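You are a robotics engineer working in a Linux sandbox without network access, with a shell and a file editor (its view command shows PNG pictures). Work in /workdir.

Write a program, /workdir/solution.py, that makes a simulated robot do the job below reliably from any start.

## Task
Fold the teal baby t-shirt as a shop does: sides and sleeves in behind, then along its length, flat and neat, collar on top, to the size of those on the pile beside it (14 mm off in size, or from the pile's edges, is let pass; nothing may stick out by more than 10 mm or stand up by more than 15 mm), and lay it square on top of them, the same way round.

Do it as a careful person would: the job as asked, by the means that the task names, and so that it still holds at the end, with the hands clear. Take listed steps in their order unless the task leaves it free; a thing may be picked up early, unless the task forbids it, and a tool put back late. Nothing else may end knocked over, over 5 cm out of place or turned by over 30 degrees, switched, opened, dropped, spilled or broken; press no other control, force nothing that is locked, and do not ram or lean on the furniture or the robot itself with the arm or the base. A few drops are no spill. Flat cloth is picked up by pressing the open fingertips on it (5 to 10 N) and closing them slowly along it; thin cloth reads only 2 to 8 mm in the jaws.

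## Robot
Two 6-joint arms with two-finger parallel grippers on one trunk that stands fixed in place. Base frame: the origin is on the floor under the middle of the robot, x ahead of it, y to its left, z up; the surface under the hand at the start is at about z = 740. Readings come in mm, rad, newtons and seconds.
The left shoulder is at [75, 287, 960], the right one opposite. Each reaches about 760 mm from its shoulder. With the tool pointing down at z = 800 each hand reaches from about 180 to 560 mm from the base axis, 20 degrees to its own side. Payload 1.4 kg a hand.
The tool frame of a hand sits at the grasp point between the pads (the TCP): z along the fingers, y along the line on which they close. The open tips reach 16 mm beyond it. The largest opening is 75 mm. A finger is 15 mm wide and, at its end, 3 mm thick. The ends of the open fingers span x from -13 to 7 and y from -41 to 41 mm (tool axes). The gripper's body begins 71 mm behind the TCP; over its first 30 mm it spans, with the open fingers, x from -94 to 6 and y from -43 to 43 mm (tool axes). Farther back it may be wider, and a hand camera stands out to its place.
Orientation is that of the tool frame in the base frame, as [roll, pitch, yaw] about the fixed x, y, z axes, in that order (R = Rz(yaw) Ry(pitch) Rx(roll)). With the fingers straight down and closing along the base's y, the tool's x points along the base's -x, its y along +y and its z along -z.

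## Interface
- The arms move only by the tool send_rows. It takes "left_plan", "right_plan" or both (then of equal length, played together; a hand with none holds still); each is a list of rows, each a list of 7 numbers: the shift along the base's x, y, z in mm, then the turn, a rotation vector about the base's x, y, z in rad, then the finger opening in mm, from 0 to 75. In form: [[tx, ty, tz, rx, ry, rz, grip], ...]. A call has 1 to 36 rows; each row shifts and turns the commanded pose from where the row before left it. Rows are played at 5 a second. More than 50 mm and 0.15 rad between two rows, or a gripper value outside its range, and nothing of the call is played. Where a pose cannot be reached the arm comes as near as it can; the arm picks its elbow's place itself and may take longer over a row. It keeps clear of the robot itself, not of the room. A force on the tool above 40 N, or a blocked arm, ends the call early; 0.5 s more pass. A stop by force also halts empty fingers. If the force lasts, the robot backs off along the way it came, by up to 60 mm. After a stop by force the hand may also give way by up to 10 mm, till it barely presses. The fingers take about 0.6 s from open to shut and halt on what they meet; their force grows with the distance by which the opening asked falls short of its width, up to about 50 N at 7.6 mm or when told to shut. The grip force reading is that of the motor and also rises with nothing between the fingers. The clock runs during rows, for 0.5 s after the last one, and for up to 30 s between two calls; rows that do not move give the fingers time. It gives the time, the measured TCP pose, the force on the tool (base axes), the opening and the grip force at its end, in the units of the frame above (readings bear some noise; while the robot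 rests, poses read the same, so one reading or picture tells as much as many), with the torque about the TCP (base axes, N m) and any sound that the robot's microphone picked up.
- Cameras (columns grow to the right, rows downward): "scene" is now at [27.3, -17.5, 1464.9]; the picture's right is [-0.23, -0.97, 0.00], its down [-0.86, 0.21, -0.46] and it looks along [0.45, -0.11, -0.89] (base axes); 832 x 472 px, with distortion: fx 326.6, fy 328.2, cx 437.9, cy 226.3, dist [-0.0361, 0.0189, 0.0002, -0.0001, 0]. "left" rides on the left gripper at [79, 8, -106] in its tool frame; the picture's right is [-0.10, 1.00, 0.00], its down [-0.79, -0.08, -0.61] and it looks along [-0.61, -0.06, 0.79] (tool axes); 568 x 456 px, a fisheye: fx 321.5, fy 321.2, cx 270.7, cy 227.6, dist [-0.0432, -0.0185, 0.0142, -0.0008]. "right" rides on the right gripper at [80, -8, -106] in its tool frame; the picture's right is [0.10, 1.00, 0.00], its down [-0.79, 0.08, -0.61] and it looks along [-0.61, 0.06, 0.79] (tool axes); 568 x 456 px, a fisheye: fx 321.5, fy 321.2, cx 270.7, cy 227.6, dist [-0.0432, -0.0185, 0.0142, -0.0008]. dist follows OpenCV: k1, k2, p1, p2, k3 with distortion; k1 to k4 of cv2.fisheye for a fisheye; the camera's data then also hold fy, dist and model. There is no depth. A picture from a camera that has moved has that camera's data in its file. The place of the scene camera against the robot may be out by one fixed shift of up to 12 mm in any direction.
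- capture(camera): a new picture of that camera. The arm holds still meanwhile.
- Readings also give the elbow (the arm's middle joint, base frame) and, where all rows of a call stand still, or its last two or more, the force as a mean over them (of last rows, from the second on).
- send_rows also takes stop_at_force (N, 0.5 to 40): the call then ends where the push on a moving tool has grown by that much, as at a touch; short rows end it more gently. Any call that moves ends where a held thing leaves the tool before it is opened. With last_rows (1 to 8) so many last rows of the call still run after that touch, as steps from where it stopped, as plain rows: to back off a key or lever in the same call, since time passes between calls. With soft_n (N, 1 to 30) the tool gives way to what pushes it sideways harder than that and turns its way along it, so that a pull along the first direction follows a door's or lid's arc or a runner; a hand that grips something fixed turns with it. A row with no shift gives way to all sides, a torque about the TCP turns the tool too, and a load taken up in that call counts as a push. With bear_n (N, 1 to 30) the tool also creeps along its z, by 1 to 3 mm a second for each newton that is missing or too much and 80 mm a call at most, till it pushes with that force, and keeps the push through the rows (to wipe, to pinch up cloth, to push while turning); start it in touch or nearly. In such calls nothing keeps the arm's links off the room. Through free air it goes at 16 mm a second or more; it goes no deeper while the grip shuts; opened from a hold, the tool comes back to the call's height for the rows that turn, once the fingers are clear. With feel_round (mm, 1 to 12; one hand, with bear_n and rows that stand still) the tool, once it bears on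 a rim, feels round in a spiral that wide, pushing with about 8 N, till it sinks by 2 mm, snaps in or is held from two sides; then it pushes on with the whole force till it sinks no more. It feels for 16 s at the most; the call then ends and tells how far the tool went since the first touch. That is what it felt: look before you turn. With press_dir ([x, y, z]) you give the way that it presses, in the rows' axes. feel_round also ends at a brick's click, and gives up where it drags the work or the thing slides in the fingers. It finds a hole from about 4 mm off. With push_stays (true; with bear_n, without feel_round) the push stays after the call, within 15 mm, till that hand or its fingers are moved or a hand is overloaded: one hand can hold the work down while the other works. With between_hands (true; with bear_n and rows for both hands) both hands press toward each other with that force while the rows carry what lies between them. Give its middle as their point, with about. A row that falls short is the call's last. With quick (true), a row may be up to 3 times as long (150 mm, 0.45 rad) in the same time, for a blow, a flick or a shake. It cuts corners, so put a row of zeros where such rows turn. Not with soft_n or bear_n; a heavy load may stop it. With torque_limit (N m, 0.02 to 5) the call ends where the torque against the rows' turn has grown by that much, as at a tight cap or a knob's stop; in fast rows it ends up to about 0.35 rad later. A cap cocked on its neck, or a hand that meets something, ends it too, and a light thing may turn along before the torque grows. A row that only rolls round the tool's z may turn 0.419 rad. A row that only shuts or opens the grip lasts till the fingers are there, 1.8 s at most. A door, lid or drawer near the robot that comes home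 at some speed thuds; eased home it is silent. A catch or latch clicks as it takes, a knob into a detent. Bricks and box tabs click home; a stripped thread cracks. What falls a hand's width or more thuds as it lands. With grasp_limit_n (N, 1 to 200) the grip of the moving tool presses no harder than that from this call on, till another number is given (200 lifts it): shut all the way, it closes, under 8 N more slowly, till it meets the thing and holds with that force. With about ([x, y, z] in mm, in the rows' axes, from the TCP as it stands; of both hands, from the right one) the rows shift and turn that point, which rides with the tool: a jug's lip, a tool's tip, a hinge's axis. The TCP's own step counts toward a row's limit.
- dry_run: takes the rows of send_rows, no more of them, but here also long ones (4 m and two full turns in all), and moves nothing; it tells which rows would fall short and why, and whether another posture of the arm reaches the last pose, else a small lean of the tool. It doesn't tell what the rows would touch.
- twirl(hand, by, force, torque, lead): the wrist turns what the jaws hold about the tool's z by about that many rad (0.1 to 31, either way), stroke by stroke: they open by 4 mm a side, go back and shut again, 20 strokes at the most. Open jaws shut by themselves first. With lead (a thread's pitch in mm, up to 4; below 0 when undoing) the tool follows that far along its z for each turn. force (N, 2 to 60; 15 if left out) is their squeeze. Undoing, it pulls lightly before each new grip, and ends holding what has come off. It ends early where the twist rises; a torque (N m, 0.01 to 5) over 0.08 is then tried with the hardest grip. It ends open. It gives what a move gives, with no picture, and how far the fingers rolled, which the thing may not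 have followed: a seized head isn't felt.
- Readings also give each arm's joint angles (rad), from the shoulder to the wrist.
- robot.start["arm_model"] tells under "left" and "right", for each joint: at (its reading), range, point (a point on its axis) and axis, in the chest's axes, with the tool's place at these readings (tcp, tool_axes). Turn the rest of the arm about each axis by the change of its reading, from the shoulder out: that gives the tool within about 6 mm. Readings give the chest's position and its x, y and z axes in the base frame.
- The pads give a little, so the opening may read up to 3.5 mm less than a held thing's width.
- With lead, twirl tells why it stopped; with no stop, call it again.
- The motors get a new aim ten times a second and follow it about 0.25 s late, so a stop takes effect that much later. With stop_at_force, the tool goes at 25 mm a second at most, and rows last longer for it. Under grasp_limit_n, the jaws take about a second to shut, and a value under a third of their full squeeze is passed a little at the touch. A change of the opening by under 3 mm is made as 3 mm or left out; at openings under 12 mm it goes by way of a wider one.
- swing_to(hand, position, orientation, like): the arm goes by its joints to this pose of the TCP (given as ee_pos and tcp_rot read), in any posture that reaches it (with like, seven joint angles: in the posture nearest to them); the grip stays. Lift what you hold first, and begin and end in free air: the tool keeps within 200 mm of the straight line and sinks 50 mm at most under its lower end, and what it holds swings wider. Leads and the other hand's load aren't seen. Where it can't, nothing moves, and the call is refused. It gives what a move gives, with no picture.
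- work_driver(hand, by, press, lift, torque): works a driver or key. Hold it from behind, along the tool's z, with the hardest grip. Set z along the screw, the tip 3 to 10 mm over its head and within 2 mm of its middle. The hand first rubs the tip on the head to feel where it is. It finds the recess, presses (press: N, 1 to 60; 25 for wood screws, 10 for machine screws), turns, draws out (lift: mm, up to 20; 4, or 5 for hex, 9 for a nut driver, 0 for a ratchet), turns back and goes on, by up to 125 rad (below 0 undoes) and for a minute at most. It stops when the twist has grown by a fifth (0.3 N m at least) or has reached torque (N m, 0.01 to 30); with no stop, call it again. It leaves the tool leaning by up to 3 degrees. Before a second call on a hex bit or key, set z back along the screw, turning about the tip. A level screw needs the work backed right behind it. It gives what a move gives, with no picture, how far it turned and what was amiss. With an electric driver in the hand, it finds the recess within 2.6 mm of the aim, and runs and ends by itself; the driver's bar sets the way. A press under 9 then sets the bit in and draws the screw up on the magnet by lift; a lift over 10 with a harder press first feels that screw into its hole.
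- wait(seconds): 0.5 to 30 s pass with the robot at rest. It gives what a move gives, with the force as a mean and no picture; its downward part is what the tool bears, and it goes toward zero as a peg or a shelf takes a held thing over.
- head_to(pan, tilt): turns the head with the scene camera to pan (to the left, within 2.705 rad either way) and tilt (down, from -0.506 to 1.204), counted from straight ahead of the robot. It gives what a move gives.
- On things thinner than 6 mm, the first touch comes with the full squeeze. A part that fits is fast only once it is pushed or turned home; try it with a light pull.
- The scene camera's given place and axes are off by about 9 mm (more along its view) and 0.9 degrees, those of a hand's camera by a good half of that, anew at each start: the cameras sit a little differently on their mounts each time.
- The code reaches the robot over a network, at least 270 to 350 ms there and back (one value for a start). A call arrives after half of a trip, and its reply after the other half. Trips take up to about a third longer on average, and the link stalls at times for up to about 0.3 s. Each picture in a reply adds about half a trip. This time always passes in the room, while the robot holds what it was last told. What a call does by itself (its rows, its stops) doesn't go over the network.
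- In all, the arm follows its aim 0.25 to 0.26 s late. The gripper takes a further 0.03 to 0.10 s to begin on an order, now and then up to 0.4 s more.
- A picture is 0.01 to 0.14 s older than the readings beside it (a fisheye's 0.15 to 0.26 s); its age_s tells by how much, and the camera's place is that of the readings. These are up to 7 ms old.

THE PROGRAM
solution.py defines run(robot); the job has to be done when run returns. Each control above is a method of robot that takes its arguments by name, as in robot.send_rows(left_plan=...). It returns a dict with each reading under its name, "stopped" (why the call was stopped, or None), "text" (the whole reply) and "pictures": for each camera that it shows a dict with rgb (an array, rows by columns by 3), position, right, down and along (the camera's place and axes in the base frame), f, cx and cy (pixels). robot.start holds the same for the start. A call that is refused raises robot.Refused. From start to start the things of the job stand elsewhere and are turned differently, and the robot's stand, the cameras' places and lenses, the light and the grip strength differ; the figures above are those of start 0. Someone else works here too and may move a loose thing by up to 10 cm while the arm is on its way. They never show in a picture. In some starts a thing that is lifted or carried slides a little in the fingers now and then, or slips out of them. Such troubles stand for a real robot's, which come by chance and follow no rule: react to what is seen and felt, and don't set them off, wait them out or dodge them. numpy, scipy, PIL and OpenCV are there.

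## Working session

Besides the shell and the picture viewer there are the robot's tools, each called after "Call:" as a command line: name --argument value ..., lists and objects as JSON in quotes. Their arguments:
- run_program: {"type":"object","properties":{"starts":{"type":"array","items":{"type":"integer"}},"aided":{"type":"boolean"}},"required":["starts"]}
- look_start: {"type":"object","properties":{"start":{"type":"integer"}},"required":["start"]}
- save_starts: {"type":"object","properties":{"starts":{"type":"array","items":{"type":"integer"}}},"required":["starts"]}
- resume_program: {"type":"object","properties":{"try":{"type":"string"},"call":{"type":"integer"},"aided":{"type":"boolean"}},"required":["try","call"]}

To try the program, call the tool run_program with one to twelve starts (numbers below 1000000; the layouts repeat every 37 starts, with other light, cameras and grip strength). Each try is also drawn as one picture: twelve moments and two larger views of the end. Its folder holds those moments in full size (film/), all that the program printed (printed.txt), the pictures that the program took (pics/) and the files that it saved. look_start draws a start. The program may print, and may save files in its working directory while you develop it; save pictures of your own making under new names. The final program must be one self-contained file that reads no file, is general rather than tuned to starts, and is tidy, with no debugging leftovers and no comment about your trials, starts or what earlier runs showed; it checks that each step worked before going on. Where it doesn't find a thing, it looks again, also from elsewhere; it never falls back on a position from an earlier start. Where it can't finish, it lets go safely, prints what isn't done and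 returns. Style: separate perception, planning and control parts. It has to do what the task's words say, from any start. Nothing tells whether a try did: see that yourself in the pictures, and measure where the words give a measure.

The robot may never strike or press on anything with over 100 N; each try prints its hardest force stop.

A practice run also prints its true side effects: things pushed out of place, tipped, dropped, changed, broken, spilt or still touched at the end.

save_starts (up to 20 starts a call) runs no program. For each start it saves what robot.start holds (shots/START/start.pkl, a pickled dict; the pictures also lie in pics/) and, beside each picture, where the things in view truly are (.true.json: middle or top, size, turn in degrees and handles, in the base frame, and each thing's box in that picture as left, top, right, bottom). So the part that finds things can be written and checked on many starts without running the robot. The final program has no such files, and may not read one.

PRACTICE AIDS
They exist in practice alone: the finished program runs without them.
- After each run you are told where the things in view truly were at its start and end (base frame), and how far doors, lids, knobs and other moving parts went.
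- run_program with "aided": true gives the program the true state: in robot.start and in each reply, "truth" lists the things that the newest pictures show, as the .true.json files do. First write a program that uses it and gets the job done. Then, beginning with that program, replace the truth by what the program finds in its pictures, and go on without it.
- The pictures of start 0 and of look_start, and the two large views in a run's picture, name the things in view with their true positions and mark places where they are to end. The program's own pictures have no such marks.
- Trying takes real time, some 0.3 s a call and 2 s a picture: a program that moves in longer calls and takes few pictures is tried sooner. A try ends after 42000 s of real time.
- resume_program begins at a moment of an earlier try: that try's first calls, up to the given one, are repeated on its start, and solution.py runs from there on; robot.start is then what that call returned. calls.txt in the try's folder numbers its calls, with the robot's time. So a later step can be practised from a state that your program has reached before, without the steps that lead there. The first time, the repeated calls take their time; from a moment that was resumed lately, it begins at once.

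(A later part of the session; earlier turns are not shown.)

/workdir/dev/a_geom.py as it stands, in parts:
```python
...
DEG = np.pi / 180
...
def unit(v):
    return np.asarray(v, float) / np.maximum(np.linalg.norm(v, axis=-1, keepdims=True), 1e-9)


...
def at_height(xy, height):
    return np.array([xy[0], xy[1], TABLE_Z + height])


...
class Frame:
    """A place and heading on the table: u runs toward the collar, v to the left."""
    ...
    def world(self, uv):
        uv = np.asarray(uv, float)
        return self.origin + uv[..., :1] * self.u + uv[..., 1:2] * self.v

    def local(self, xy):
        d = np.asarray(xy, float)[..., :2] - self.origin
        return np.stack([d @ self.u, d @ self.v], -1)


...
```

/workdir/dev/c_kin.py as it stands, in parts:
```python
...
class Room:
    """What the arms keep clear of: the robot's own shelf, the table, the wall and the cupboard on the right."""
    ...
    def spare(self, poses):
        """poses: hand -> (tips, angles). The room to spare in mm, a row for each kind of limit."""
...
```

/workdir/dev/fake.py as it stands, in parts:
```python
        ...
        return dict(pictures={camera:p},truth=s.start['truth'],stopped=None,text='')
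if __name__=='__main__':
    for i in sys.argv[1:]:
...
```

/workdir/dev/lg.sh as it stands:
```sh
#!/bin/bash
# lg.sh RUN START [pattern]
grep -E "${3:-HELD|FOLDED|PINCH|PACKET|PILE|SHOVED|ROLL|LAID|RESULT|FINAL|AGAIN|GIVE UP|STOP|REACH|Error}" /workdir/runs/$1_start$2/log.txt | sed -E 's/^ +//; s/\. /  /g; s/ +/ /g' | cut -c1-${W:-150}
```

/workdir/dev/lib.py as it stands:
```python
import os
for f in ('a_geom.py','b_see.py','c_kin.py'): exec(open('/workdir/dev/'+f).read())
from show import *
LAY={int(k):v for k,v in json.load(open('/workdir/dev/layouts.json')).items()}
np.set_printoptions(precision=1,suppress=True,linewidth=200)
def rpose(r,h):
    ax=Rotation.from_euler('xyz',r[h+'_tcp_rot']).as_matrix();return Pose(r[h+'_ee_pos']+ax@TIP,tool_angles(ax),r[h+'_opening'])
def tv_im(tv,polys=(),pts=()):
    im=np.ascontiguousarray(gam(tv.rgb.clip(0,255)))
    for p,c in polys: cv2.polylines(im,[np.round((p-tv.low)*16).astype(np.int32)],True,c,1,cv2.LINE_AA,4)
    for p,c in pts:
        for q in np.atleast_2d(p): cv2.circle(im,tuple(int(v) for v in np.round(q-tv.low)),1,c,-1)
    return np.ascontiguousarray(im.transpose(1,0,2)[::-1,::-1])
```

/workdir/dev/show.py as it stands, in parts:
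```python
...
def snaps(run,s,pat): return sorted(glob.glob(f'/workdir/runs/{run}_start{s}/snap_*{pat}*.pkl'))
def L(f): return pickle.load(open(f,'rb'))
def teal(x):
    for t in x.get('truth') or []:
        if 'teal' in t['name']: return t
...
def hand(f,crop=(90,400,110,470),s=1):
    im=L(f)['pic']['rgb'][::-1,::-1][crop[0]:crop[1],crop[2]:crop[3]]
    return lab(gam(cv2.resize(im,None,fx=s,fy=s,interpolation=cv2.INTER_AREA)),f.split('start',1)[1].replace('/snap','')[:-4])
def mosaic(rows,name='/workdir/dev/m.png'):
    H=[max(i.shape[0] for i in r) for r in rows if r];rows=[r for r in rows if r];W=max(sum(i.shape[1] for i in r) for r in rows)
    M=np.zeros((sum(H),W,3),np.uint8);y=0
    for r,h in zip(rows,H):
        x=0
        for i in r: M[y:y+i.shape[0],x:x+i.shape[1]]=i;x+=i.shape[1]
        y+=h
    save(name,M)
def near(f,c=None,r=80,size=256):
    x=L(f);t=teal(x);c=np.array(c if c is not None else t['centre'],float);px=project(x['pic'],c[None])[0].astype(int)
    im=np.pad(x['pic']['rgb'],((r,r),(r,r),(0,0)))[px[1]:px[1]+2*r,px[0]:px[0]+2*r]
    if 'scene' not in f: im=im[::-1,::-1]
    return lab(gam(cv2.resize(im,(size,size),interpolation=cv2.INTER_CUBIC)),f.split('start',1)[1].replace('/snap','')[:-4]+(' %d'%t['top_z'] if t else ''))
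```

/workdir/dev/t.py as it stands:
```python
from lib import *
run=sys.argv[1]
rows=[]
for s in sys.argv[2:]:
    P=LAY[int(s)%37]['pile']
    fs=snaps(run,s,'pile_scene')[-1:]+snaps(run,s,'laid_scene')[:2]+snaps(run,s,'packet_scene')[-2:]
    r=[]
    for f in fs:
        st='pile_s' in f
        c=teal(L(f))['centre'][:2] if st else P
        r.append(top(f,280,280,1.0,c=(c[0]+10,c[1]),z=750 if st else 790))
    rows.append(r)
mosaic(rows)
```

View /workdir/dev/m.png

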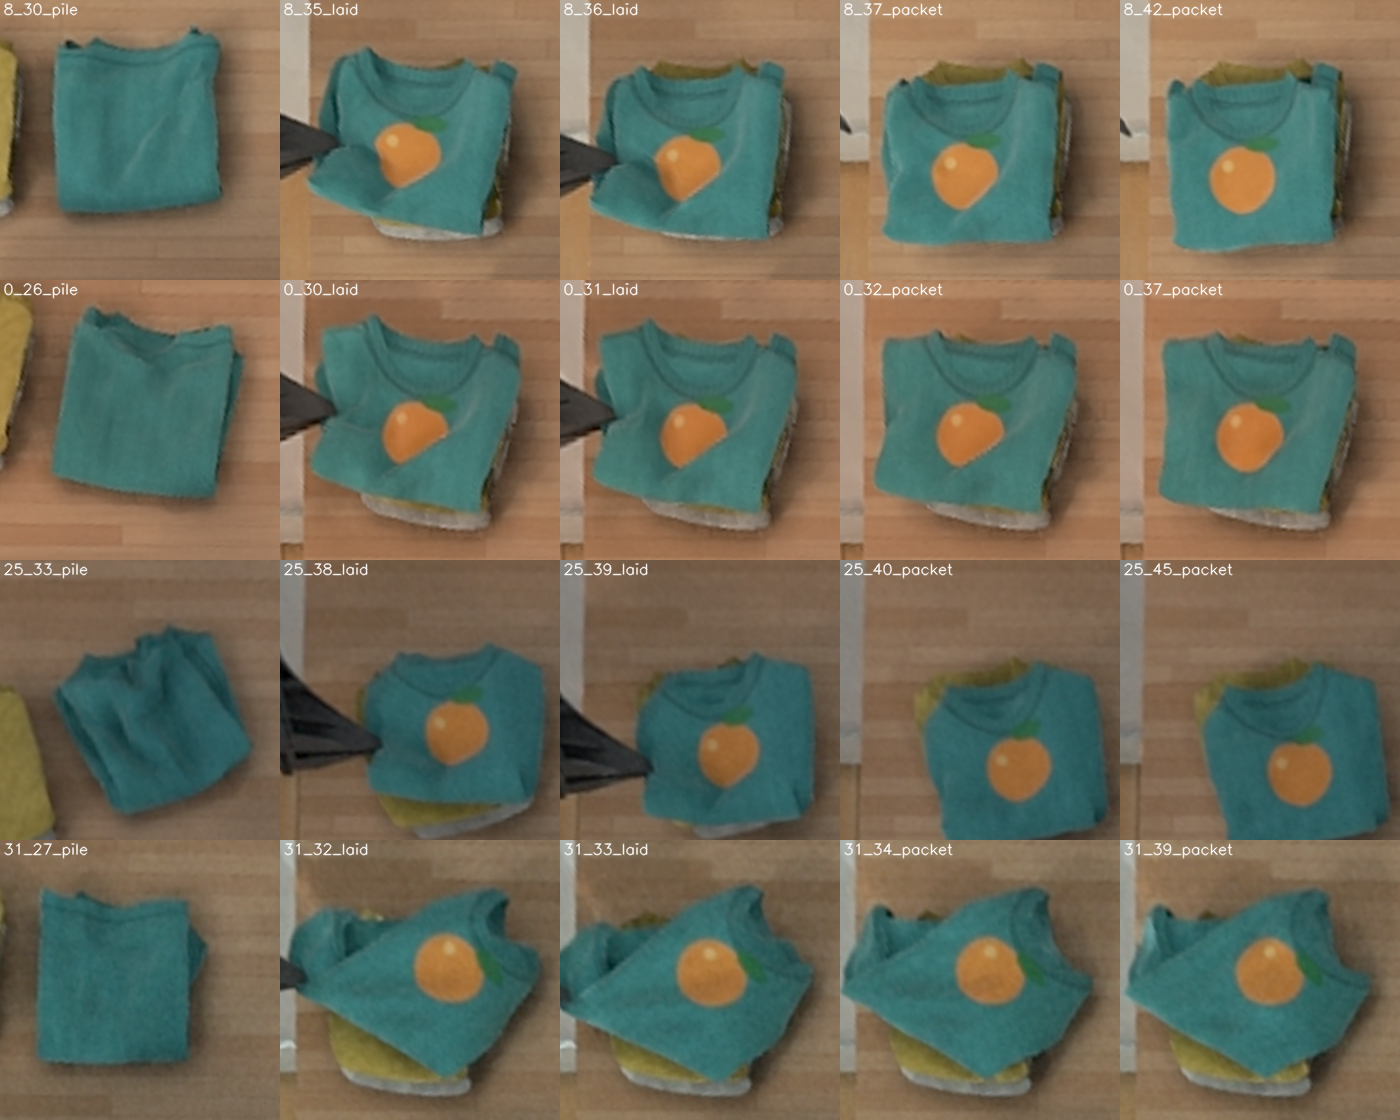

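```bash
cd /workdir/dev; sed -i 's/top(f,280,280,1.0/top(f,280,280,1.2/' t.py; python3 t.py 020 1 16 12 5 23 35;  for s in 1 31 8 16 12 5 23 0 35 25; do echo == $s; ./lg.sh 020 $s "HELD|FOLDED|PINCH" | sed -E 's/wish.*excess//; s/ yaw.*//; s/PINCH/P/; s/left/l/; s/right/r/' | tr '\n' ';'; echo; done
```

```text
== 1
P l 0 3.0;P r 0 2.9;HELD l  [0.8 nan] [2.9, 1.9];FOLDED l [76.6 78.3] max 79.1;P r 0 1.4;P l 0 2.2;HELD r  [4.5 0.2] [1.4, 2.2];FOLDED r [83 85.2] max 87.8;P l 0 2.6;P r 0 1.9;P r 1 1.9;P l 0 2.6;P l 1 6.1;
== 31
P l 0 2.2;P r 0 2.5;HELD l  [2.4 0.8] [2.0, 2.5];FOLDED l [76.8 78.7] max 81.3;P r 0 2.0;P l 0 2.3;HELD r  [3.2 2.6] [2.0, 2.2];FOLDED r [85 79.5] max 89.7;P l 0 2.5;P r 0 2.3;P l 0 3.8;P l 1 3.6;
== 8
P l 0 3.0;P r 0 3.0;HELD l  [3.1 1.2] [2.7, 3.0];FOLDED l [76.1 81.4] max 82.4;P r 0 0.0;P l 0 1.7;P r 1 0.0;P r 2 3.8;HELD r  [-4.2 -7 ] [3.8, 1.5];FOLDED r [78.8 72.6] max 80.0;P l 0 2.3;P r 0 2.9;P l 0 4.0;P l 1 4.0;
== 16
P l 0 2.0;P r 0 2.2;HELD l  [ 4.5 -0.3] [1.8, 2.0];FOLDED l [79.5 79.9] max 80.6;P r 0 1.5;P l 0 2.1;HELD r  [nan 7.1] [1.4, 2.1];FOLDED r [76.1 83.3] max 86.6;P l 0 2.1;P r 0 2.2;P l 1 2.1;P l 0 2.4;P l 1 4.5;
== 12
P l 0 1.7;P r 0 2.1;HELD l  [-1.1 -0.2] [1.7, 2.1];FOLDED l [77.1 80.2] max 81.1;P r 0 2.5;P l 0 1.9;HELD r  [ 7.4 -3.9] [2.7, 1.9];FOLDED r [81.9 78.4] max 88.1;P l 0 1.9;P r 0 2.1;P l 1 1.7;P r 1 2.1;P l 2 1.3;P l 0 0.0;P r 0 1.9;P l 1 1.5;P r 1 2.1;P l 2 1.7;P l 0 2.5;P l 1 6.5;
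== 5
P l 0 1.1;P r 0 2.7;HELD l  [-9.8 3.1] [0.8, 2.7];FOLDED l [69.6 82.9] max 84.2;P r 0 1.5;P l 0 1.9;HELD r  [8.9 nan] [1.5, 1.5];FOLDED r [88.4 78.5] max 89.4;P l 0 3.4;P r 0 3.0;P l 0 3.4;P l 1 2.7;P l 2 1.5;P l 0 3.4;P l 1 0.0;P l 2 0.0;P l 0 3.8;P l 1 2.7;P l 2 3.0;
== 23
P l 0 2.2;P r 0 3.0;HELD l  [ 1.1 -5.1] [2.0, 3.1];FOLDED l [76.1 77.1] max 78.4;P r 0 2.2;P l 0 2.0;HELD r  [10.2 5.9] [2.0, 1.9];FOLDED r [78.6 85.8] max 88.2;P l 0 2.3;P r 0 2.2;P l 0 4.9;
== 0
P l 0 2.2;P r 0 2.2;HELD l  [ nan -3.5] [2.2, 2.0];FOLDED l [74.9 79.8] max 81.2;P r 0 2.2;P l 0 1.8;HELD r  [6.5 3.4] [2.2, 1.8];FOLDED r [82.8 84.3] max 87.0;P l 0 4.4;P r 0 2.6;P l 0 6.2;
== 35
P l 0 2.1;P r 0 4.4;HELD l  [-7.3 2.4] [1.9, 2.9];FOLDED l [74.1 84.6] max 87.7;P r 0 1.7;P l 0 2.3;HELD r  [ 3.5 10 ] [1.7, 2.1];FOLDED r [82.3 82.4] max 84.7;P l 0 3.4;P r 0 2.7;P l 0 6.3;
== 25
P l 0 1.4;P r 0 2.4;HELD l  [-19.3 12.8] [1.4, 2.2];FOLDED l [59.1 81.1] max 86.8;P r 0 1.4;P l 0 1.8;HELD r  [ nan 18.4] [1.4, 1.4];FOLDED r [78.2 90.2] max 91.3;P l 0 0.0;P r 0 1.9;P l 1 1.9;P r 1 1.9;P l 0 6.9;
```

View /workdir/dev/m.png

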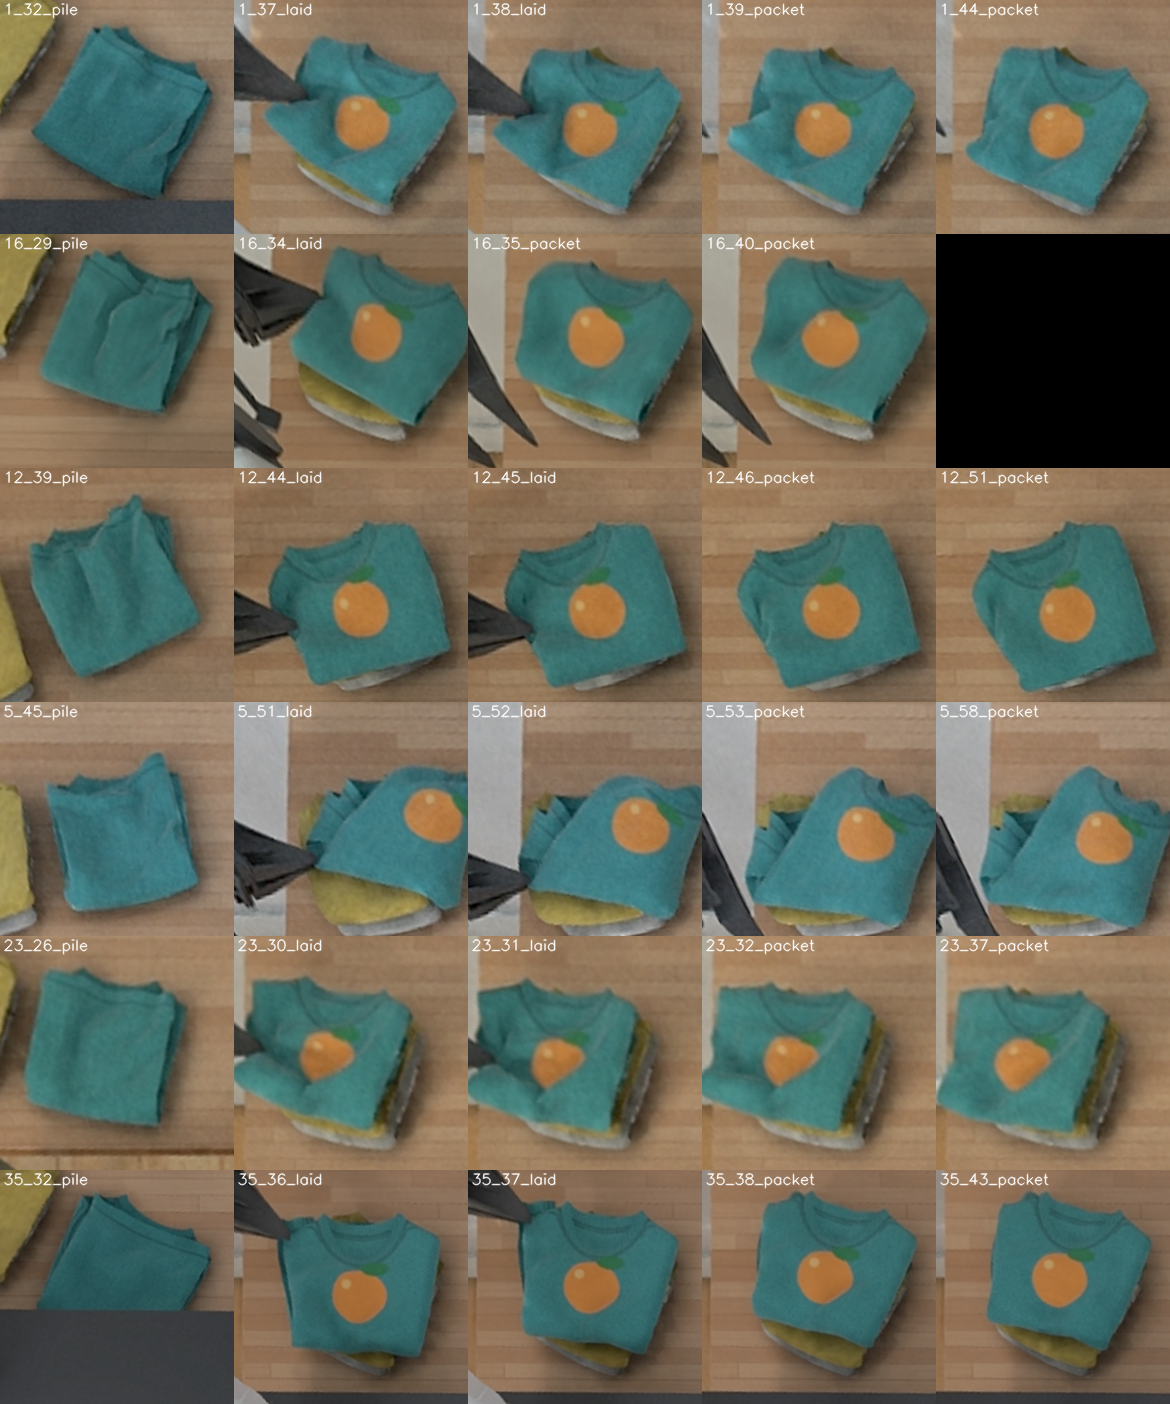

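```bash
cd /workdir/dev; python3 - <<'E'
from lib import *
x=L(snaps('020',8,'packet_scene')[-1]);print(x['truth'][:2])
for s in (1,31,8,16,12,5,23,0,35,25):
    print(s,[teal(L(f))['top_z'] for f in snaps('020',s,'packet_scene')],[teal(L(f))['top_z'] for f in snaps('020',s,'pat_scene')])
for r in ('015','016','017','018','019'): print(r,[os.path.basename(f)[5:-4] for f in snaps(r,12,'')])
rows=[[],[],[]]
for k,s in enumerate((1,8,16,12,23,0,35,25,31,5)):
    f=snaps('020',s,'side')
    if f: rows[k//4].append(near(f[0],r=110,size=340))
mosaic(rows)
E
ls /workdir/runs | awk -F_ '{print $1}' | uniq -c | tr '\n' ' '
```

```text
[{'name': 'teal baby t-shirt', 'centre': [325.0, 420.0, 787.0], 'corners': [[261.0, 341.0, 778.0], [425.0, 331.0, 786.0], [407.0, 510.0, 771.0], [254.0, 499.0, 787.0]], 'top_z': 807.0, 'own_corners': [[413.0, 493.0, 792.0], [426.0, 346.0, 797.0], [351.0, 438.0, 791.0], [324.0, 380.0, 785.0]], 'lies_open': 0.3, 'neck': [406.0, 423.0, 787.0]}, {'name': 'folded yellow baby t-shirt', 'centre': [362.0, 410.0, 770.0], 'size': [163.0, 178.0, 20.0], 'yaw': -87.0, 'tilt': 0, 'foot_top_z': [760.0, 780.0]}]
1 [780.0, 780.0, 777.0, 777.0, 825.0, 814.0] [824.0, 817.0, 814.0, 814.0]
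31 [775.0, 775.0, 772.0, 809.0, 807.0] [809.0, 809.0, 808.0, 807.0]
8 [775.0, 775.0, 772.0, 811.0, 807.0] [809.0, 810.0, 808.0, 807.0]
16 [777.0, 777.0, 771.0, 823.0, 816.0] [822.0, 818.0, 816.0, 816.0]
12 [776.0, 776.0, 774.0, 817.0, 810.0] [817.0, 810.0, 810.0, 810.0]
5 [781.0, 781.0, 779.0, 779.0, 779.0, 779.0, 778.0, 807.0, 806.0] [807.0, 806.0, 806.0, 806.0]
23 [774.0, 774.0, 775.0, 827.0, 814.0] [821.0, 817.0, 814.0, 814.0]
0 [775.0, 775.0, 773.0, 811.0, 806.0] [811.0, 809.0, 807.0, 806.0]
35 [775.0, 775.0, 776.0, 777.0, 812.0, 807.0] [812.0, 807.0, 807.0, 807.0]
25 [788.0, 788.0, 783.0, 811.0, 805.0] [808.0, 805.0, 805.0, 805.0]
015 ['01_packet_scene', '02_shoved_left', '03_staged_scene', '04_hover_left', '05_shut_left', '06_way0_scene', '07_way0_right', '08_way1_scene', '09_way1_right', '10_way2_scene', '11_way2_right', '12_way3_scene', '13_way3_right', '14_way4_scene', '15_way4_right', '16_over_left', '17_end_right', '18_end_scene', '19_top_left']
016 ['01_packet_scene', '02_hover_left', '03_shut_left', '04_way0_scene', '05_way0_right', '06_way1_scene', '07_way1_right', '08_way2_scene', '09_way2_right', '10_way3_scene', '11_way3_right', '12_over_left', '13_end_right', '14_end_scene', '15_end1_scene', '16_end1_right', '17_end2_scene', '18_end2_right', '19_end3_scene', '20_end3_right', '21_top_left']
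017 ['01_packet_scene', '02_hover_left', '03_shut_left', '04_way0_scene', '05_way0_right', '06_way1_scene', '07_way1_right', '08_way2_scene', '09_way2_right', '10_way3_scene', '11_way3_right', '12_over_left', '13_end_right', '14_end_scene', '15_end1_scene', '16_end1_right', '17_end2_scene', '18_end2_right', '19_top_left']
018 ['01_packet_scene', '02_hover_left', '03_shut_left', '04_way0_scene', '05_way0_right', '06_way1_scene', '07_way1_right', '08_way2_scene', '09_way2_right', '10_way3_scene', '11_way3_right', '12_over_left', '13_end_right', '14_end_scene', '15_top_left']
019 ['01_packet_scene', '02_hover_left', '03_shut_left', '04_way0_scene', '05_way0_right', '06_way2_scene', '07_way2_right', '08_way3_scene', '09_way3_right', '10_over_left', '11_end_right', '12_end_scene', '13_end1_scene', '14_end1_right', '15_end2_scene', '16_end2_right', '17_top_left']
      1 004       2 005       4 006       8 007      12 008      12 009      12 010      12 011      12 012       8 013       1 014       1 015       1 016       1 017       1 018       1 019      12 020 
```

View /workdir/dev/m.png

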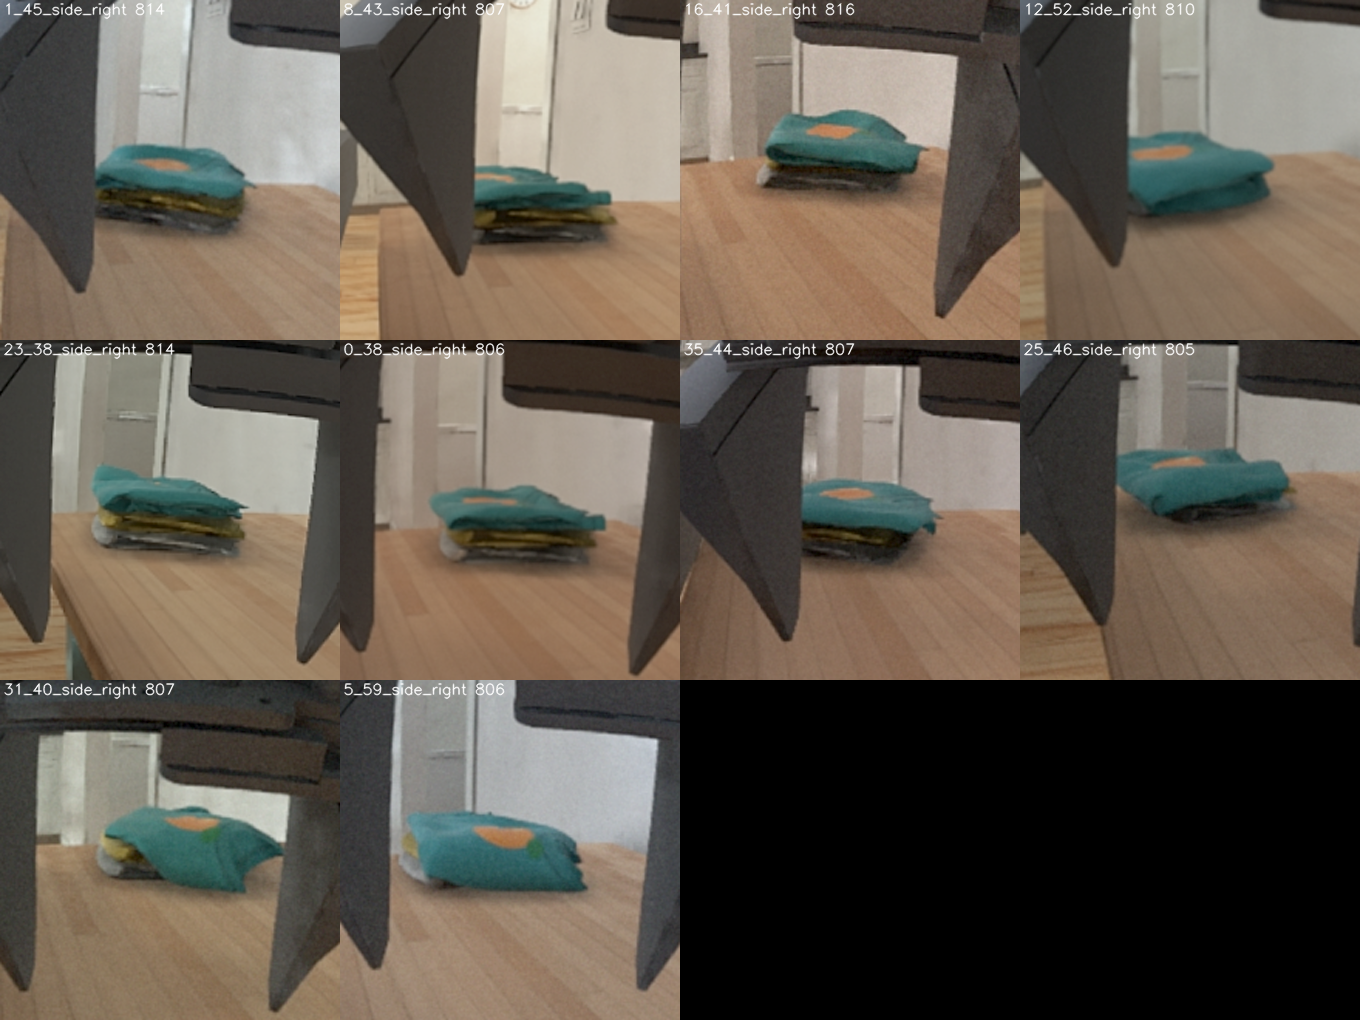

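```bash
cd /workdir/dev; python3 - <<'E'
from lib import *
rows=[]
for r in ('017','018','019'):
    rows.append([near(f,r=95,size=270) for f in snaps(r,12,'way*right')+snaps(r,12,'end_right')])
mosaic(rows)
for s in (1,8,16,12,23,0,35,25):
    out=[]
    for f in (snaps('020',s,'packet_scene')[0],snaps('020',s,'packet_scene')[-3],snaps('020',s,'packet_scene')[-1]):
        t=teal(L(f));c=np.array(t['corners'])[:,:2];out.append(np.linalg.norm(c-np.roll(c,-1,0),axis=1).round())
    print(s,*out)
E
```

```text
1 [144. 165. 147. 160.] [166. 148. 161. 145.] [169. 140. 156. 144.]
8 [152. 160. 155. 161.] [153. 158. 155. 162.] [164. 180. 153. 158.]
16 [148. 165. 157. 152.] [166. 157. 152. 148.] [169. 144. 151. 153.]
12 [158. 147. 158. 162.] [158. 145. 158. 162.] [150. 179. 143. 158.]
23 [164. 152. 163. 151.] [164. 152. 162. 151.] [180. 138. 155. 149.]
0 [158. 165. 164. 144.] [142. 165. 163. 160.] [183. 136. 158. 166.]
35 [165. 149. 159. 154.] [166. 150. 159. 153.] [188. 153. 146. 143.]
25 [172. 149. 142. 142.] [140. 172. 147. 141.] [139. 178. 129. 156.]
```

View /workdir/dev/m.png

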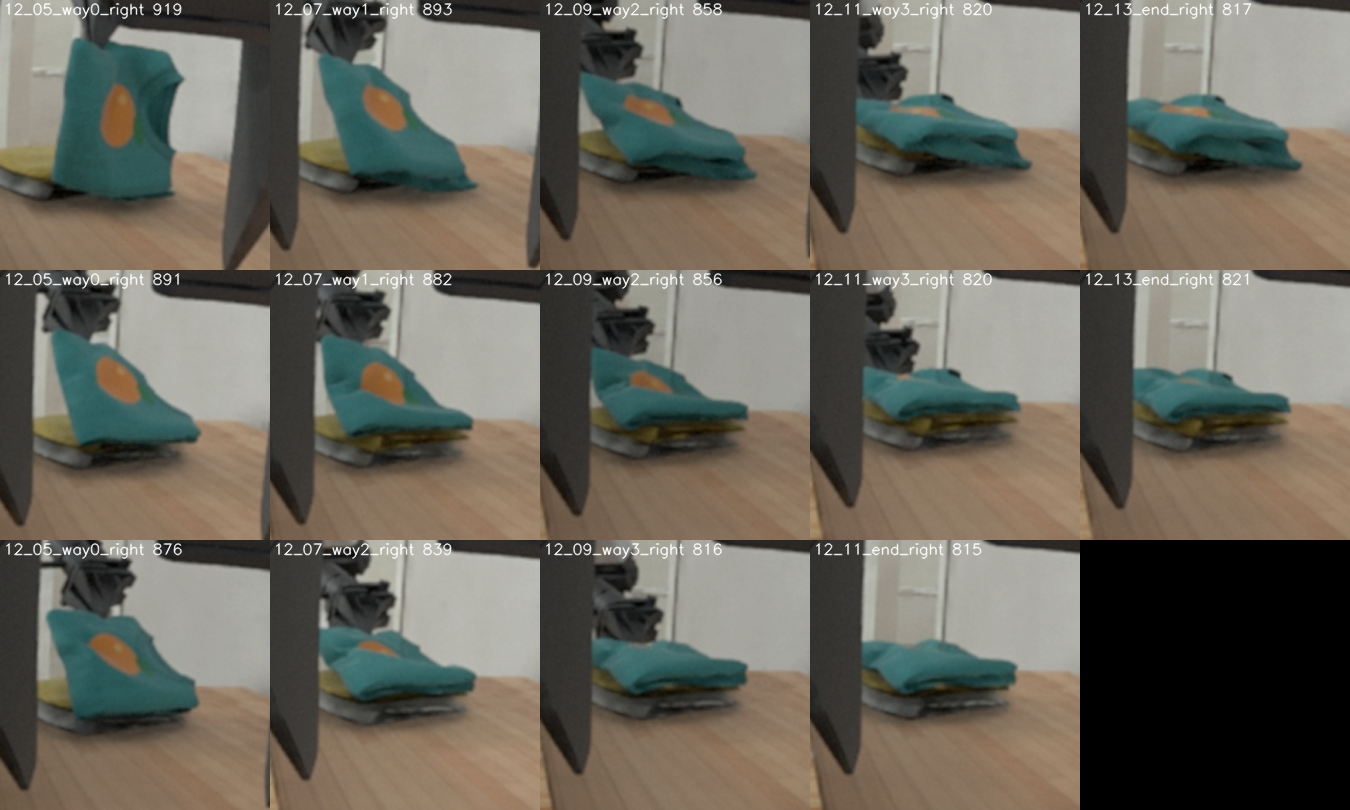

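```bash
cd /workdir/dev; cat > t2.py <<'E'
from lib import *
def fr(t):
    c=np.array(t['corners'])[:,:2];n=np.array(t['neck'][:2]);k=np.argsort(np.linalg.norm(c-n,axis=1))
    a,b=c[k[2:]];m=(a+b)/2;d=unit(b-a);u=np.array([-d[1],d[0]]);u*=np.sign(u@(n-m))
    return Frame(m,np.arctan2(u[1],u[0])),c[k]
def row(f,flip):
    t=teal(L(f));F,c=fr(t);m=[1,-1 if flip else 1]
    c=F.local(c)*m;c=np.vstack([c[:2][np.argsort(-c[:2,1])],c[2:][np.argsort(-c[2:,1])]])
    return 'neck %s hem %s cuff %s top corners %s fold w %d'%tuple([str((x).round().astype(int).tolist()).replace(' ','') for x in (F.local(t['neck'])*m,F.local(t['own_corners'])[:2]*m,F.local(t['own_corners'])[2:]*m,c[:2])]+[c[2,1]-c[3,1]])
if __name__=='__main__':
  for s in sys.argv[2:]:
    fs=snaps(sys.argv[1],s,'packet_scene')
    print(s,'before',row(fs[-3],0));print(s,'after ',row(fs[-1],1))
E
python3 t2.py 020 1 8 16 12 23 0 35 25
```

```text
1 before neck [156,5] hem [[149,-31],[150,26]] cuff [[88,-33],[86,24]] top corners [[148,84],[145,-82]] fold w 160
1 after  neck [154,11] hem [[143,-44],[153,46]] cuff [[94,-22],[86,27]] top corners [[143,95],[140,-74]] fold w 156
8 before neck [156,-14] hem [[166,-69],[160,43]] cuff [[84,-40],[72,40]] top corners [[154,66],[153,-92]] fold w 161
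8 after  neck [148,4] hem [[159,-66],[165,81]] cuff [[94,-14],[65,43]] top corners [[163,96],[153,-83]] fold w 158
16 before neck [162,-9] hem [[157,-34],[158,21]] cuff [[86,-40],[91,-1]] top corners [[157,70],[147,-96]] fold w 152
16 after  neck [162,-4] hem [[153,-42],[162,53]] cuff [[102,-20],[95,4]] top corners [[153,80],[143,-89]] fold w 151
12 before neck [162,-9] hem [[162,-41],[147,55]] cuff [[95,-20],[101,3]] top corners [[158,70],[158,-75]] fold w 161
12 after  neck [158,-4] hem [[159,-53],[152,76]] cuff [[110,-2],[105,-2]] top corners [[150,92],[143,-87]] fold w 158
23 before neck [162,4] hem [[152,-34],[147,64]] cuff [[81,-36],[99,22]] top corners [[152,79],[151,-84]] fold w 162
23 after  neck [157,11] hem [[148,-52],[150,87]] cuff [[85,-18],[98,19]] top corners [[148,97],[138,-83]] fold w 154
0 before neck [159,-6] hem [[158,-44],[166,37]] cuff [[89,-33],[97,20]] top corners [[164,64],[160,-78]] fold w 163
0 after  neck [151,13] hem [[140,-40],[167,90]] cuff [[100,-4],[95,28]] top corners [[164,101],[136,-80]] fold w 158
35 before neck [157,-7] hem [[155,-58],[152,25]] cuff [[92,-23],[92,22]] top corners [[150,82],[153,-84]] fold w 158
35 after  neck [158,5] hem [[167,-64],[159,34]] cuff [[105,-12],[103,25]] top corners [[141,99],[152,-89]] fold w 145
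25 before neck [157,-9] hem [[160,-25],[133,50]] cuff [[99,-21],[82,23]] top corners [[146,84],[139,-87]] fold w 140
25 after  neck [149,6] hem [[152,-27],[130,57]] cuff [[101,-2],[78,27]] top corners [[138,100],[129,-77]] fold w 156
```

```bash
cd /workdir/dev; for s in 1 31 8 16 12 5 23 0 35 25; do echo "== $s: $(awk '/^ROLL/{f=1} f&&/align|PINCH/{print} /^LAID/{exit}' ../runs/020_start$s/log.txt | sed -E 's/^ +//; s/ +/ /g; s/align left//; s/PINCH left/P/' | head -4| tr '\n' ';')"; done; python3 - <<'E'
from lib import *
rows=[[],[],[],[]]
for k,s in enumerate((8,0,23,12,25,31,5,1)):
    sh=snaps('020',s,'shut_left');n=int(snaps('020',s,'pile_scene')[0].split('snap_')[1][:2])
    sh=[f for f in sh if int(f.split('snap_')[1][:2])>n]
    hv=[f for f in snaps('020',s,'hover_left') if int(f.split('snap_')[1][:2])>n][0]
    rows[k//2]+=[hand(hv,(60,400,110,470),.65),hand(sh[0],(60,400,110,470),.65),hand(sh[min(1,len(sh)-1)],(60,400,110,470),.65)]
mosaic(rows)
E
```

```text
== 1:  [-14.4 3.5] turn 3.1 share 94 scale 104 z 5.1; [-12.6 2.1] turn 3.4 share 96 scale 104 z 3.2;P 0 2.6 yaw -51 lean 6 open 45.0;P 1 6.1 yaw -51 lean 6 open 49.0;
== 31:  [-1.9 -0.2] turn 0.4 share 90 scale 99 z 1.8; [-7.9 -0.3] turn 0.4 share 89 scale 103 z 7.1;P 0 3.8 yaw -2 lean 18 open 34.0;P 1 3.6 yaw -2 lean 18 open 38.0;
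== 8:  [ 4. -1.9] turn -0.5 share 61 scale 96 z 0.4; [-1.6 -2. ] turn -0.5 share 62 scale 96 z 3.7;P 0 4.0 yaw 3 lean 26 open 35.0;P 1 4.0 yaw 3 lean 26 open 39.0;
== 16:  [ 15.5 -10.3] turn 2.2 share 84 scale 96 z 6.5; [-7.6 1.1] turn 2.5 share 93 scale 96 z 16.8;P 0 2.4 yaw -24 lean 43 open 38.0;P 1 4.5 yaw -24 lean 43 open 42.0;
== 12:  [-2.6 -3. ] turn 1.8 share 87 scale 96 z 2.8; [-4.2 -3.5] turn 1.8 share 87 scale 96 z 4.7;P 0 2.5 yaw 25 lean 2 open 31.0;P 1 6.5 yaw 25 lean 2 open 35.0;
== 5:  [-0.8 -5.9] turn 4.2 share 73 scale 96 z 3.5; [-2.4 -6.3] turn 4.1 share 74 scale 96 z 4.0;P 0 3.4 yaw 13 lean 32 open 41.0;P 1 2.7 yaw 13 lean 32 open 45.0;
== 23:  [-0.4 2.2] turn -0.5 share 74 scale 96 z -0.9; [-3.3 3. ] turn -0.3 share 73 scale 96 z 1.0;P 0 4.9 yaw -14 lean 16 open 38.0;
== 0:  [ 3.4 -2. ] turn 1.9 share 70 scale 96 z 1.7; [-7.1 0.3] turn 2.1 share 66 scale 96 z 6.0;P 0 6.2 yaw -9 lean 29 open 39.0;
== 35:  [ 4.7 -1.4] turn 0.0 share 86 scale 104 z 3.6; [ 4.4 -1.2] turn -0.0 share 86 scale 104 z 3.9;P 0 6.3 yaw -13 lean -1 open 43.0;
== 25:  [ 20.3 -13.5] turn -0.2 share 82 scale 96 z 9.6; [ 20.2 -13.9] turn -0.1 share 91 scale 96 z 3.8;P 0 6.9 yaw 21 lean 0 open 41.0;
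```

View /workdir/dev/m.png

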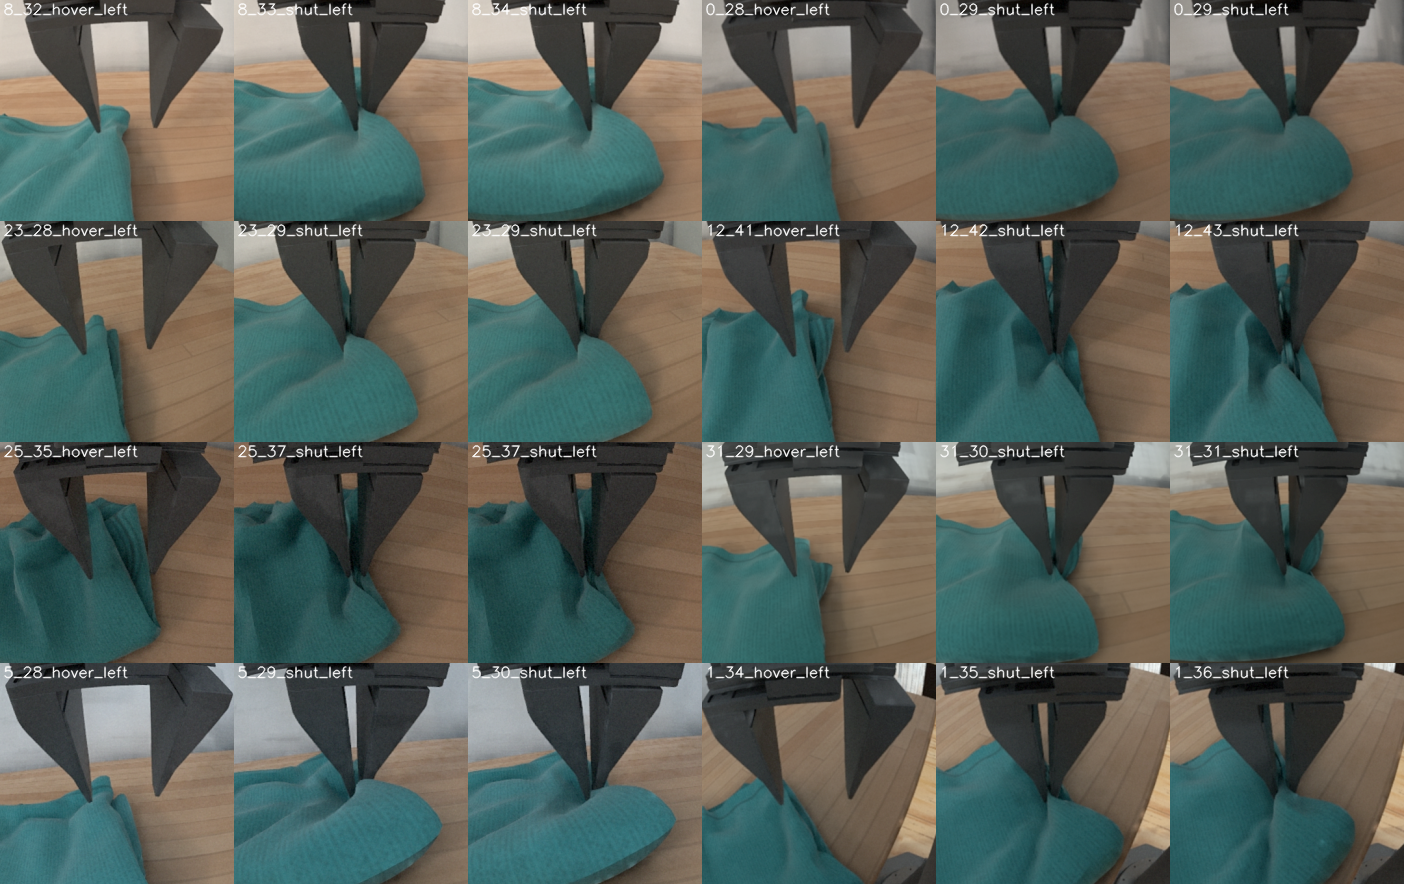

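```bash
cd /workdir/dev; python3 - <<'E'
from lib import *
for r in ('015','016','017','018','019'):
    out=[]
    for f in snaps(r,12,'scene'):
        x=L(f);t=teal(x);c=np.array(t['own_corners']);y=[q for q in x['truth'] if 'yellow' in q['name']]
        P=Frame((349,367),22*DEG);tip=rpose(x['reading'],'left').tip
        out.append('%s(%d,%d) h%d c%d y%d'%(os.path.basename(f)[8:-10],P.local(tip)[1]+81,tip[2]-780,np.linalg.norm(c[0]-c[1]),np.linalg.norm(c[2]-c[3]),P.local(y[0]['centre'])[1] if y else 0))
    print(r,' | '.join(out))
E
sed -n 1,81p x_res.py | cut -c1-170 | head -90
```

```text
015 packet(166,184) h53 c78 y0 | staged(165,184) h50 c83 y0 | way0(-64,75) h56 c72 y0 | way1(10,91) h68 c73 y0 | way2(68,84) h78 c73 y0 | way3(107,50) h79 c72 y7 | way4(135,17) h81 c73 y13 | end(161,184) h80 c71 y13
016 packet(165,184) h50 c83 y0 | way0(-6,167) h143 c73 y0 | way1(39,132) h117 c64 y0 | way2(109,68) h116 c45 y0 | way3(144,18) h124 c53 y0 | end(161,184) h126 c51 y0 | end1(107,73) h130 c50 y0 | end2(38,73) h129 c50 y0 | end3(129,74) h131 c50 y0
017 packet(165,184) h50 c83 y0 | way0(0,126) h118 c59 y0 | way1(89,95) h138 c57 y0 | way2(122,57) h133 c56 y0 | way3(145,13) h131 c58 y0 | end(160,183) h131 c58 y0 | end1(95,73) h131 c58 y0 | end2(25,71) h130 c58 y0
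018 packet(165,184) h50 c83 y0 | way0(100,93) h82 c78 y0 | way1(119,86) h88 c75 y0 | way2(140,55) h84 c74 y0 | way3(153,13) h84 c76 y0 | end(160,184) h84 c77 y0
019 packet(165,184) h50 c83 y0 | way0(108,83) h73 c77 y14 | way2(142,45) h71 c75 y14 | way3(153,14) h71 c77 y14 | end(161,183) h72 c78 y15 | end1(119,72) h72 c77 y15 | end2(49,71) h72 c77 y15
    def watch(self, target, azimuth, dist=330, height=90):
        h = 'right'
        p = Pose(at_height(np.array(target) - dist * heading(azimuth), height), [azimuth, 32 * DEG, 0], 75)
        must(self.arms.play(self.arms.route({h: p})))

    def look(self, tag):
        self.scene(tag); DBG.snap(self.robot, 'right', tag, self.arms)

    def shove(self, K, goal):
        arms, h = self.arms, 'left'
        start = Pose(self.at(h, K.origin, 6), [K.angle, 0, 0], 56)
        end = Pose(self.at(h, goal.origin, 6), [goal.angle, 0, 0], 56)
        path = self.plan({h: Move(start, end, (0, .3, 0), (0, .3, 0))}, 12, 40)[h]
        way = arms.route({h: path[0].moved(50 * UP)})[h]
        must(arms.play({h: way + [path[0].moved(z * UP) for z in (30, 15, 5)]}))
        must(arms.play({h: path[:1] * 5 + path[1:] + path[-1:]}, bear_n=4, press_dir=[0, 0, -1]))
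        arms.aim[h].tip[2] = arms.pose(h).tip[2] - 5
        DBG.snap(self.robot, h, 'shoved')
        up = arms.aim[h].moved([0, 0, 45])
        must(arms.play({h: [up] + arms.route({h: PARK[h]}, {h: up})[h]}))

    def bring(self):
        arms, h = self.arms, 'left'
        view, seen, K, size = self.packet('packet', self.F.angle, 12)
        self.find_pile(view); P = self.P
        DBG.p('pile', P.origin, P.angle / DEG)
        goal = Frame(P.world([0, -(82 + V['gap'] + size[1] / 2)]), P.angle)
        if np.linalg.norm(goal.origin - K.origin) > 25:
            self.shove(K, goal)
            view, seen, K, size = self.packet('staged', goal.angle, 12)
        DBG.p('STAGED', goal.local(K.origin), (K.angle - goal.angle) / DEG)
        deep, width = V['deep'], min(size[1], 175)
        spot = K.world([V['u'], deep - size[1] / 2])
        p = Pose(self.at(h, spot - K.v * 20, 4), [K.angle, 0, 0], 0)
        first = self.plan({h: Move(p, p.moved([0, 0, 50]), (.05, .3, 0), (.05, .3, 0))})[h][0].angles
        grab = Grab(spot, K.v, first, seen.points, V['pack'])
        self.watch(P.origin - 60 * P.v, 66 * DEG, 390)
        self.take({h: grab}, seen.points, WORLD, 40, 10, 4, 2.0)
        p = arms.aim[h]
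        yaw = P.angle + first[0] - K.angle
        def go(way, tilt, tag, step=20):
            p = arms.aim[h]
            way = [p.tip] + way
            path = self.plan({h: Move(p, Pose(way[-1], [yaw, 0, -tilt * DEG], 0), (0, 0, 0), (.03, .1, .1), way=way)}, step)[h][1:]; DBG.spare(arms.room, {h: path})
            must(arms.play({h: path})); self.look(tag)
        on = lambda a, b: self.at(h, P.world([V['u'] + 6, -82 + a]), PILE_TOP + b)
        go([p.tip + np.append(K.v * a, b) for a, b in ((4, 22), (35, 65), (85, 98))] + [on(-25, 70), on(20, 80), on(65, 84), on(115, 82)], 55, 'way0', 32)
        go([on(135, 66), on(148, 45)], 66, 'way2')
        go([on(157, 24), on(160, 12)], 68, 'way3')
        grab.sense = 1
        self.let_go({h: grab}, 36, out=deep - 4)
        DBG.snap(self.robot, 'right', 'end')
        view, seen, K, size = self.packet('end', P.angle, PILE_TOP + 12)
        DBG.p('RESULT', P.local(K.origin), (K.angle - P.angle) / DEG, size)
        self.pat(K.world([-55, 35]), K.angle, 50, 50); self.look('end1')
        self.pat(K.world([-55, -35]), K.angle, 50, 50); self.look('end2')
        self.hover({h: Pose(self.at(h, P.origin - [50, 0], 0), [P.angle * .5, 10 * DEG, 0], 75)}, 120)
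        DBG.snap(self.robot, h, 'top')

    def pat(self, spot, yaw, narrow, wide):
        arms, h = self.arms, 'left'
        p = Pose(self.at(h, spot, PILE_TOP + 10), [yaw, 0, 0], narrow)
        p = self.plan({h: Move(p, p.moved([0, 0, 50]), (.1, .3, 0), (.1, .3, 0))})[h][0]
        way = arms.route({h: p.moved(55 * UP)})[h]
        must(arms.play({h: way + [p.moved(z * UP) for z in (35, 18, 6)]}))
        arms.play({h: [p] * 5 + [p.moved(grip=g) for g in np.linspace(narrow, wide, 4)]}, bear_n=6, press_dir=[0, 0, -1])
        arms.aim[h].tip[2] = arms.pose(h).tip[2] - 5
        must(arms.play({h: [arms.aim[h].moved(z * UP) for z in (30, 70)]}))


V = dict(deep=30, u=0, pack=(0, .1, 12), gap=25, tilt=45)


def run(robot):
    job = Job(robot); job.arms.aim = {h: PARK[h].moved() for h in HANDS}
    job.shift = np.array([7.9, 0.1, 4.1]); job.arms.room = Room(683, -201); job.bias['left'] = np.array([-3, -1, 1.]); job.F = Frame((0, 0), 12 * DEG)
    try:
        job.bring()
    except Exception as e:
        import traceback
        DBG.p(traceback.format_exc()); print('failed', repr(e))
```

```bash
cd /workdir/dev; cat > t4.py <<'E'
from lib import *
rng=np.random.default_rng(0)
g=np.stack(np.meshgrid(np.arange(-50,21,10),np.arange(0,1),np.arange(45,81,7)),-1).reshape(-1,3)*DEG
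res=[]
for k,v in LAY.items():
    room=Room(v['pivot'][0]+337,v['pivot'][1]+75);P=Frame(v['pile'],v['pang']);o=[]
    for u0 in (30,0,-50):
        for short in range(0,260,10):
            tip=at_height(P.world([u0,-58-short]),55)
            a=g+[P.angle,0,0]
            sp=room.spare({'right':(np.tile(tip,(len(a),1)),a)}).min(0)
            if sp.max()>3: break
        o.append(short)
    res.append((o,k,(g[sp.argmax()]/DEG).round().tolist()))
for r in sorted(res): print(r,end='; ')
E
python3 t4.py
```

```text
([0, 0, 0], 0, [-40.0, 0.0, 45.0]); ([0, 0, 0], 1, [20.0, 0.0, 66.0]); ([0, 0, 0], 2, [-50.0, 0.0, 45.0]); ([0, 0, 0], 3, [-10.0, 0.0, 45.0]); ([0, 0, 0], 4, [-20.0, 0.0, 45.0]); ([0, 0, 0], 7, [-20.0, 0.0, 59.0]); ([0, 0, 0], 8, [-10.0, 0.0, 59.0]); ([0, 0, 0], 9, [-50.0, 0.0, 52.0]); ([0, 0, 0], 10, [-20.0, 0.0, 52.0]); ([0, 0, 0], 11, [20.0, 0.0, 45.0]); ([0, 0, 0], 12, [-30.0, 0.0, 52.0]); ([0, 0, 0], 13, [-20.0, 0.0, 52.0]); ([0, 0, 0], 14, [-50.0, 0.0, 45.0]); ([0, 0, 0], 15, [-50.0, 0.0, 45.0]); ([0, 0, 0], 17, [-40.0, 0.0, 45.0]); ([0, 0, 0], 18, [10.0, 0.0, 66.0]); ([0, 0, 0], 19, [0.0, 0.0, 66.0]); ([0, 0, 0], 20, [-50.0, 0.0, 52.0]); ([0, 0, 0], 21, [-10.0, 0.0, 45.0]); ([0, 0, 0], 22, [20.0, 0.0, 45.0]); ([0, 0, 0], 23, [-30.0, 0.0, 59.0]); ([0, 0, 0], 25, [-50.0, 0.0, 45.0]); ([0, 0, 0], 26, [-30.0, 0.0, 59.0]); ([0, 0, 0], 27, [20.0, 0.0, 45.0]); ([0, 0, 0], 28, [10.0, 0.0, 52.0]); ([0, 0, 0], 29, [-40.0, 0.0, 52.0]); ([0, 0, 0], 31, [-40.0, 0.0, 45.0]); ([0, 0, 0], 32, [-50.0, 0.0, 45.0]); ([0, 0, 0], 33, [-10.0, 0.0, 45.0]); ([0, 0, 0], 34, [-50.0, 0.0, 45.0]); ([0, 0, 0], 35, [-20.0, 0.0, 45.0]); ([0, 0, 0], 36, [-50.0, 0.0, 52.0]); ([60, 50, 40], 16, [-20.0, 0.0, 73.0]); ([80, 60, 30], 30, [-50.0, 0.0, 73.0]); ([90, 70, 30], 24, [-50.0, 0.0,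 73.0]); ([200, 150, 80], 5, [-50.0, 0.0, 73.0]); ([250, 50, 0], 6, [-50.0, 0.0, 66.0]); 
```

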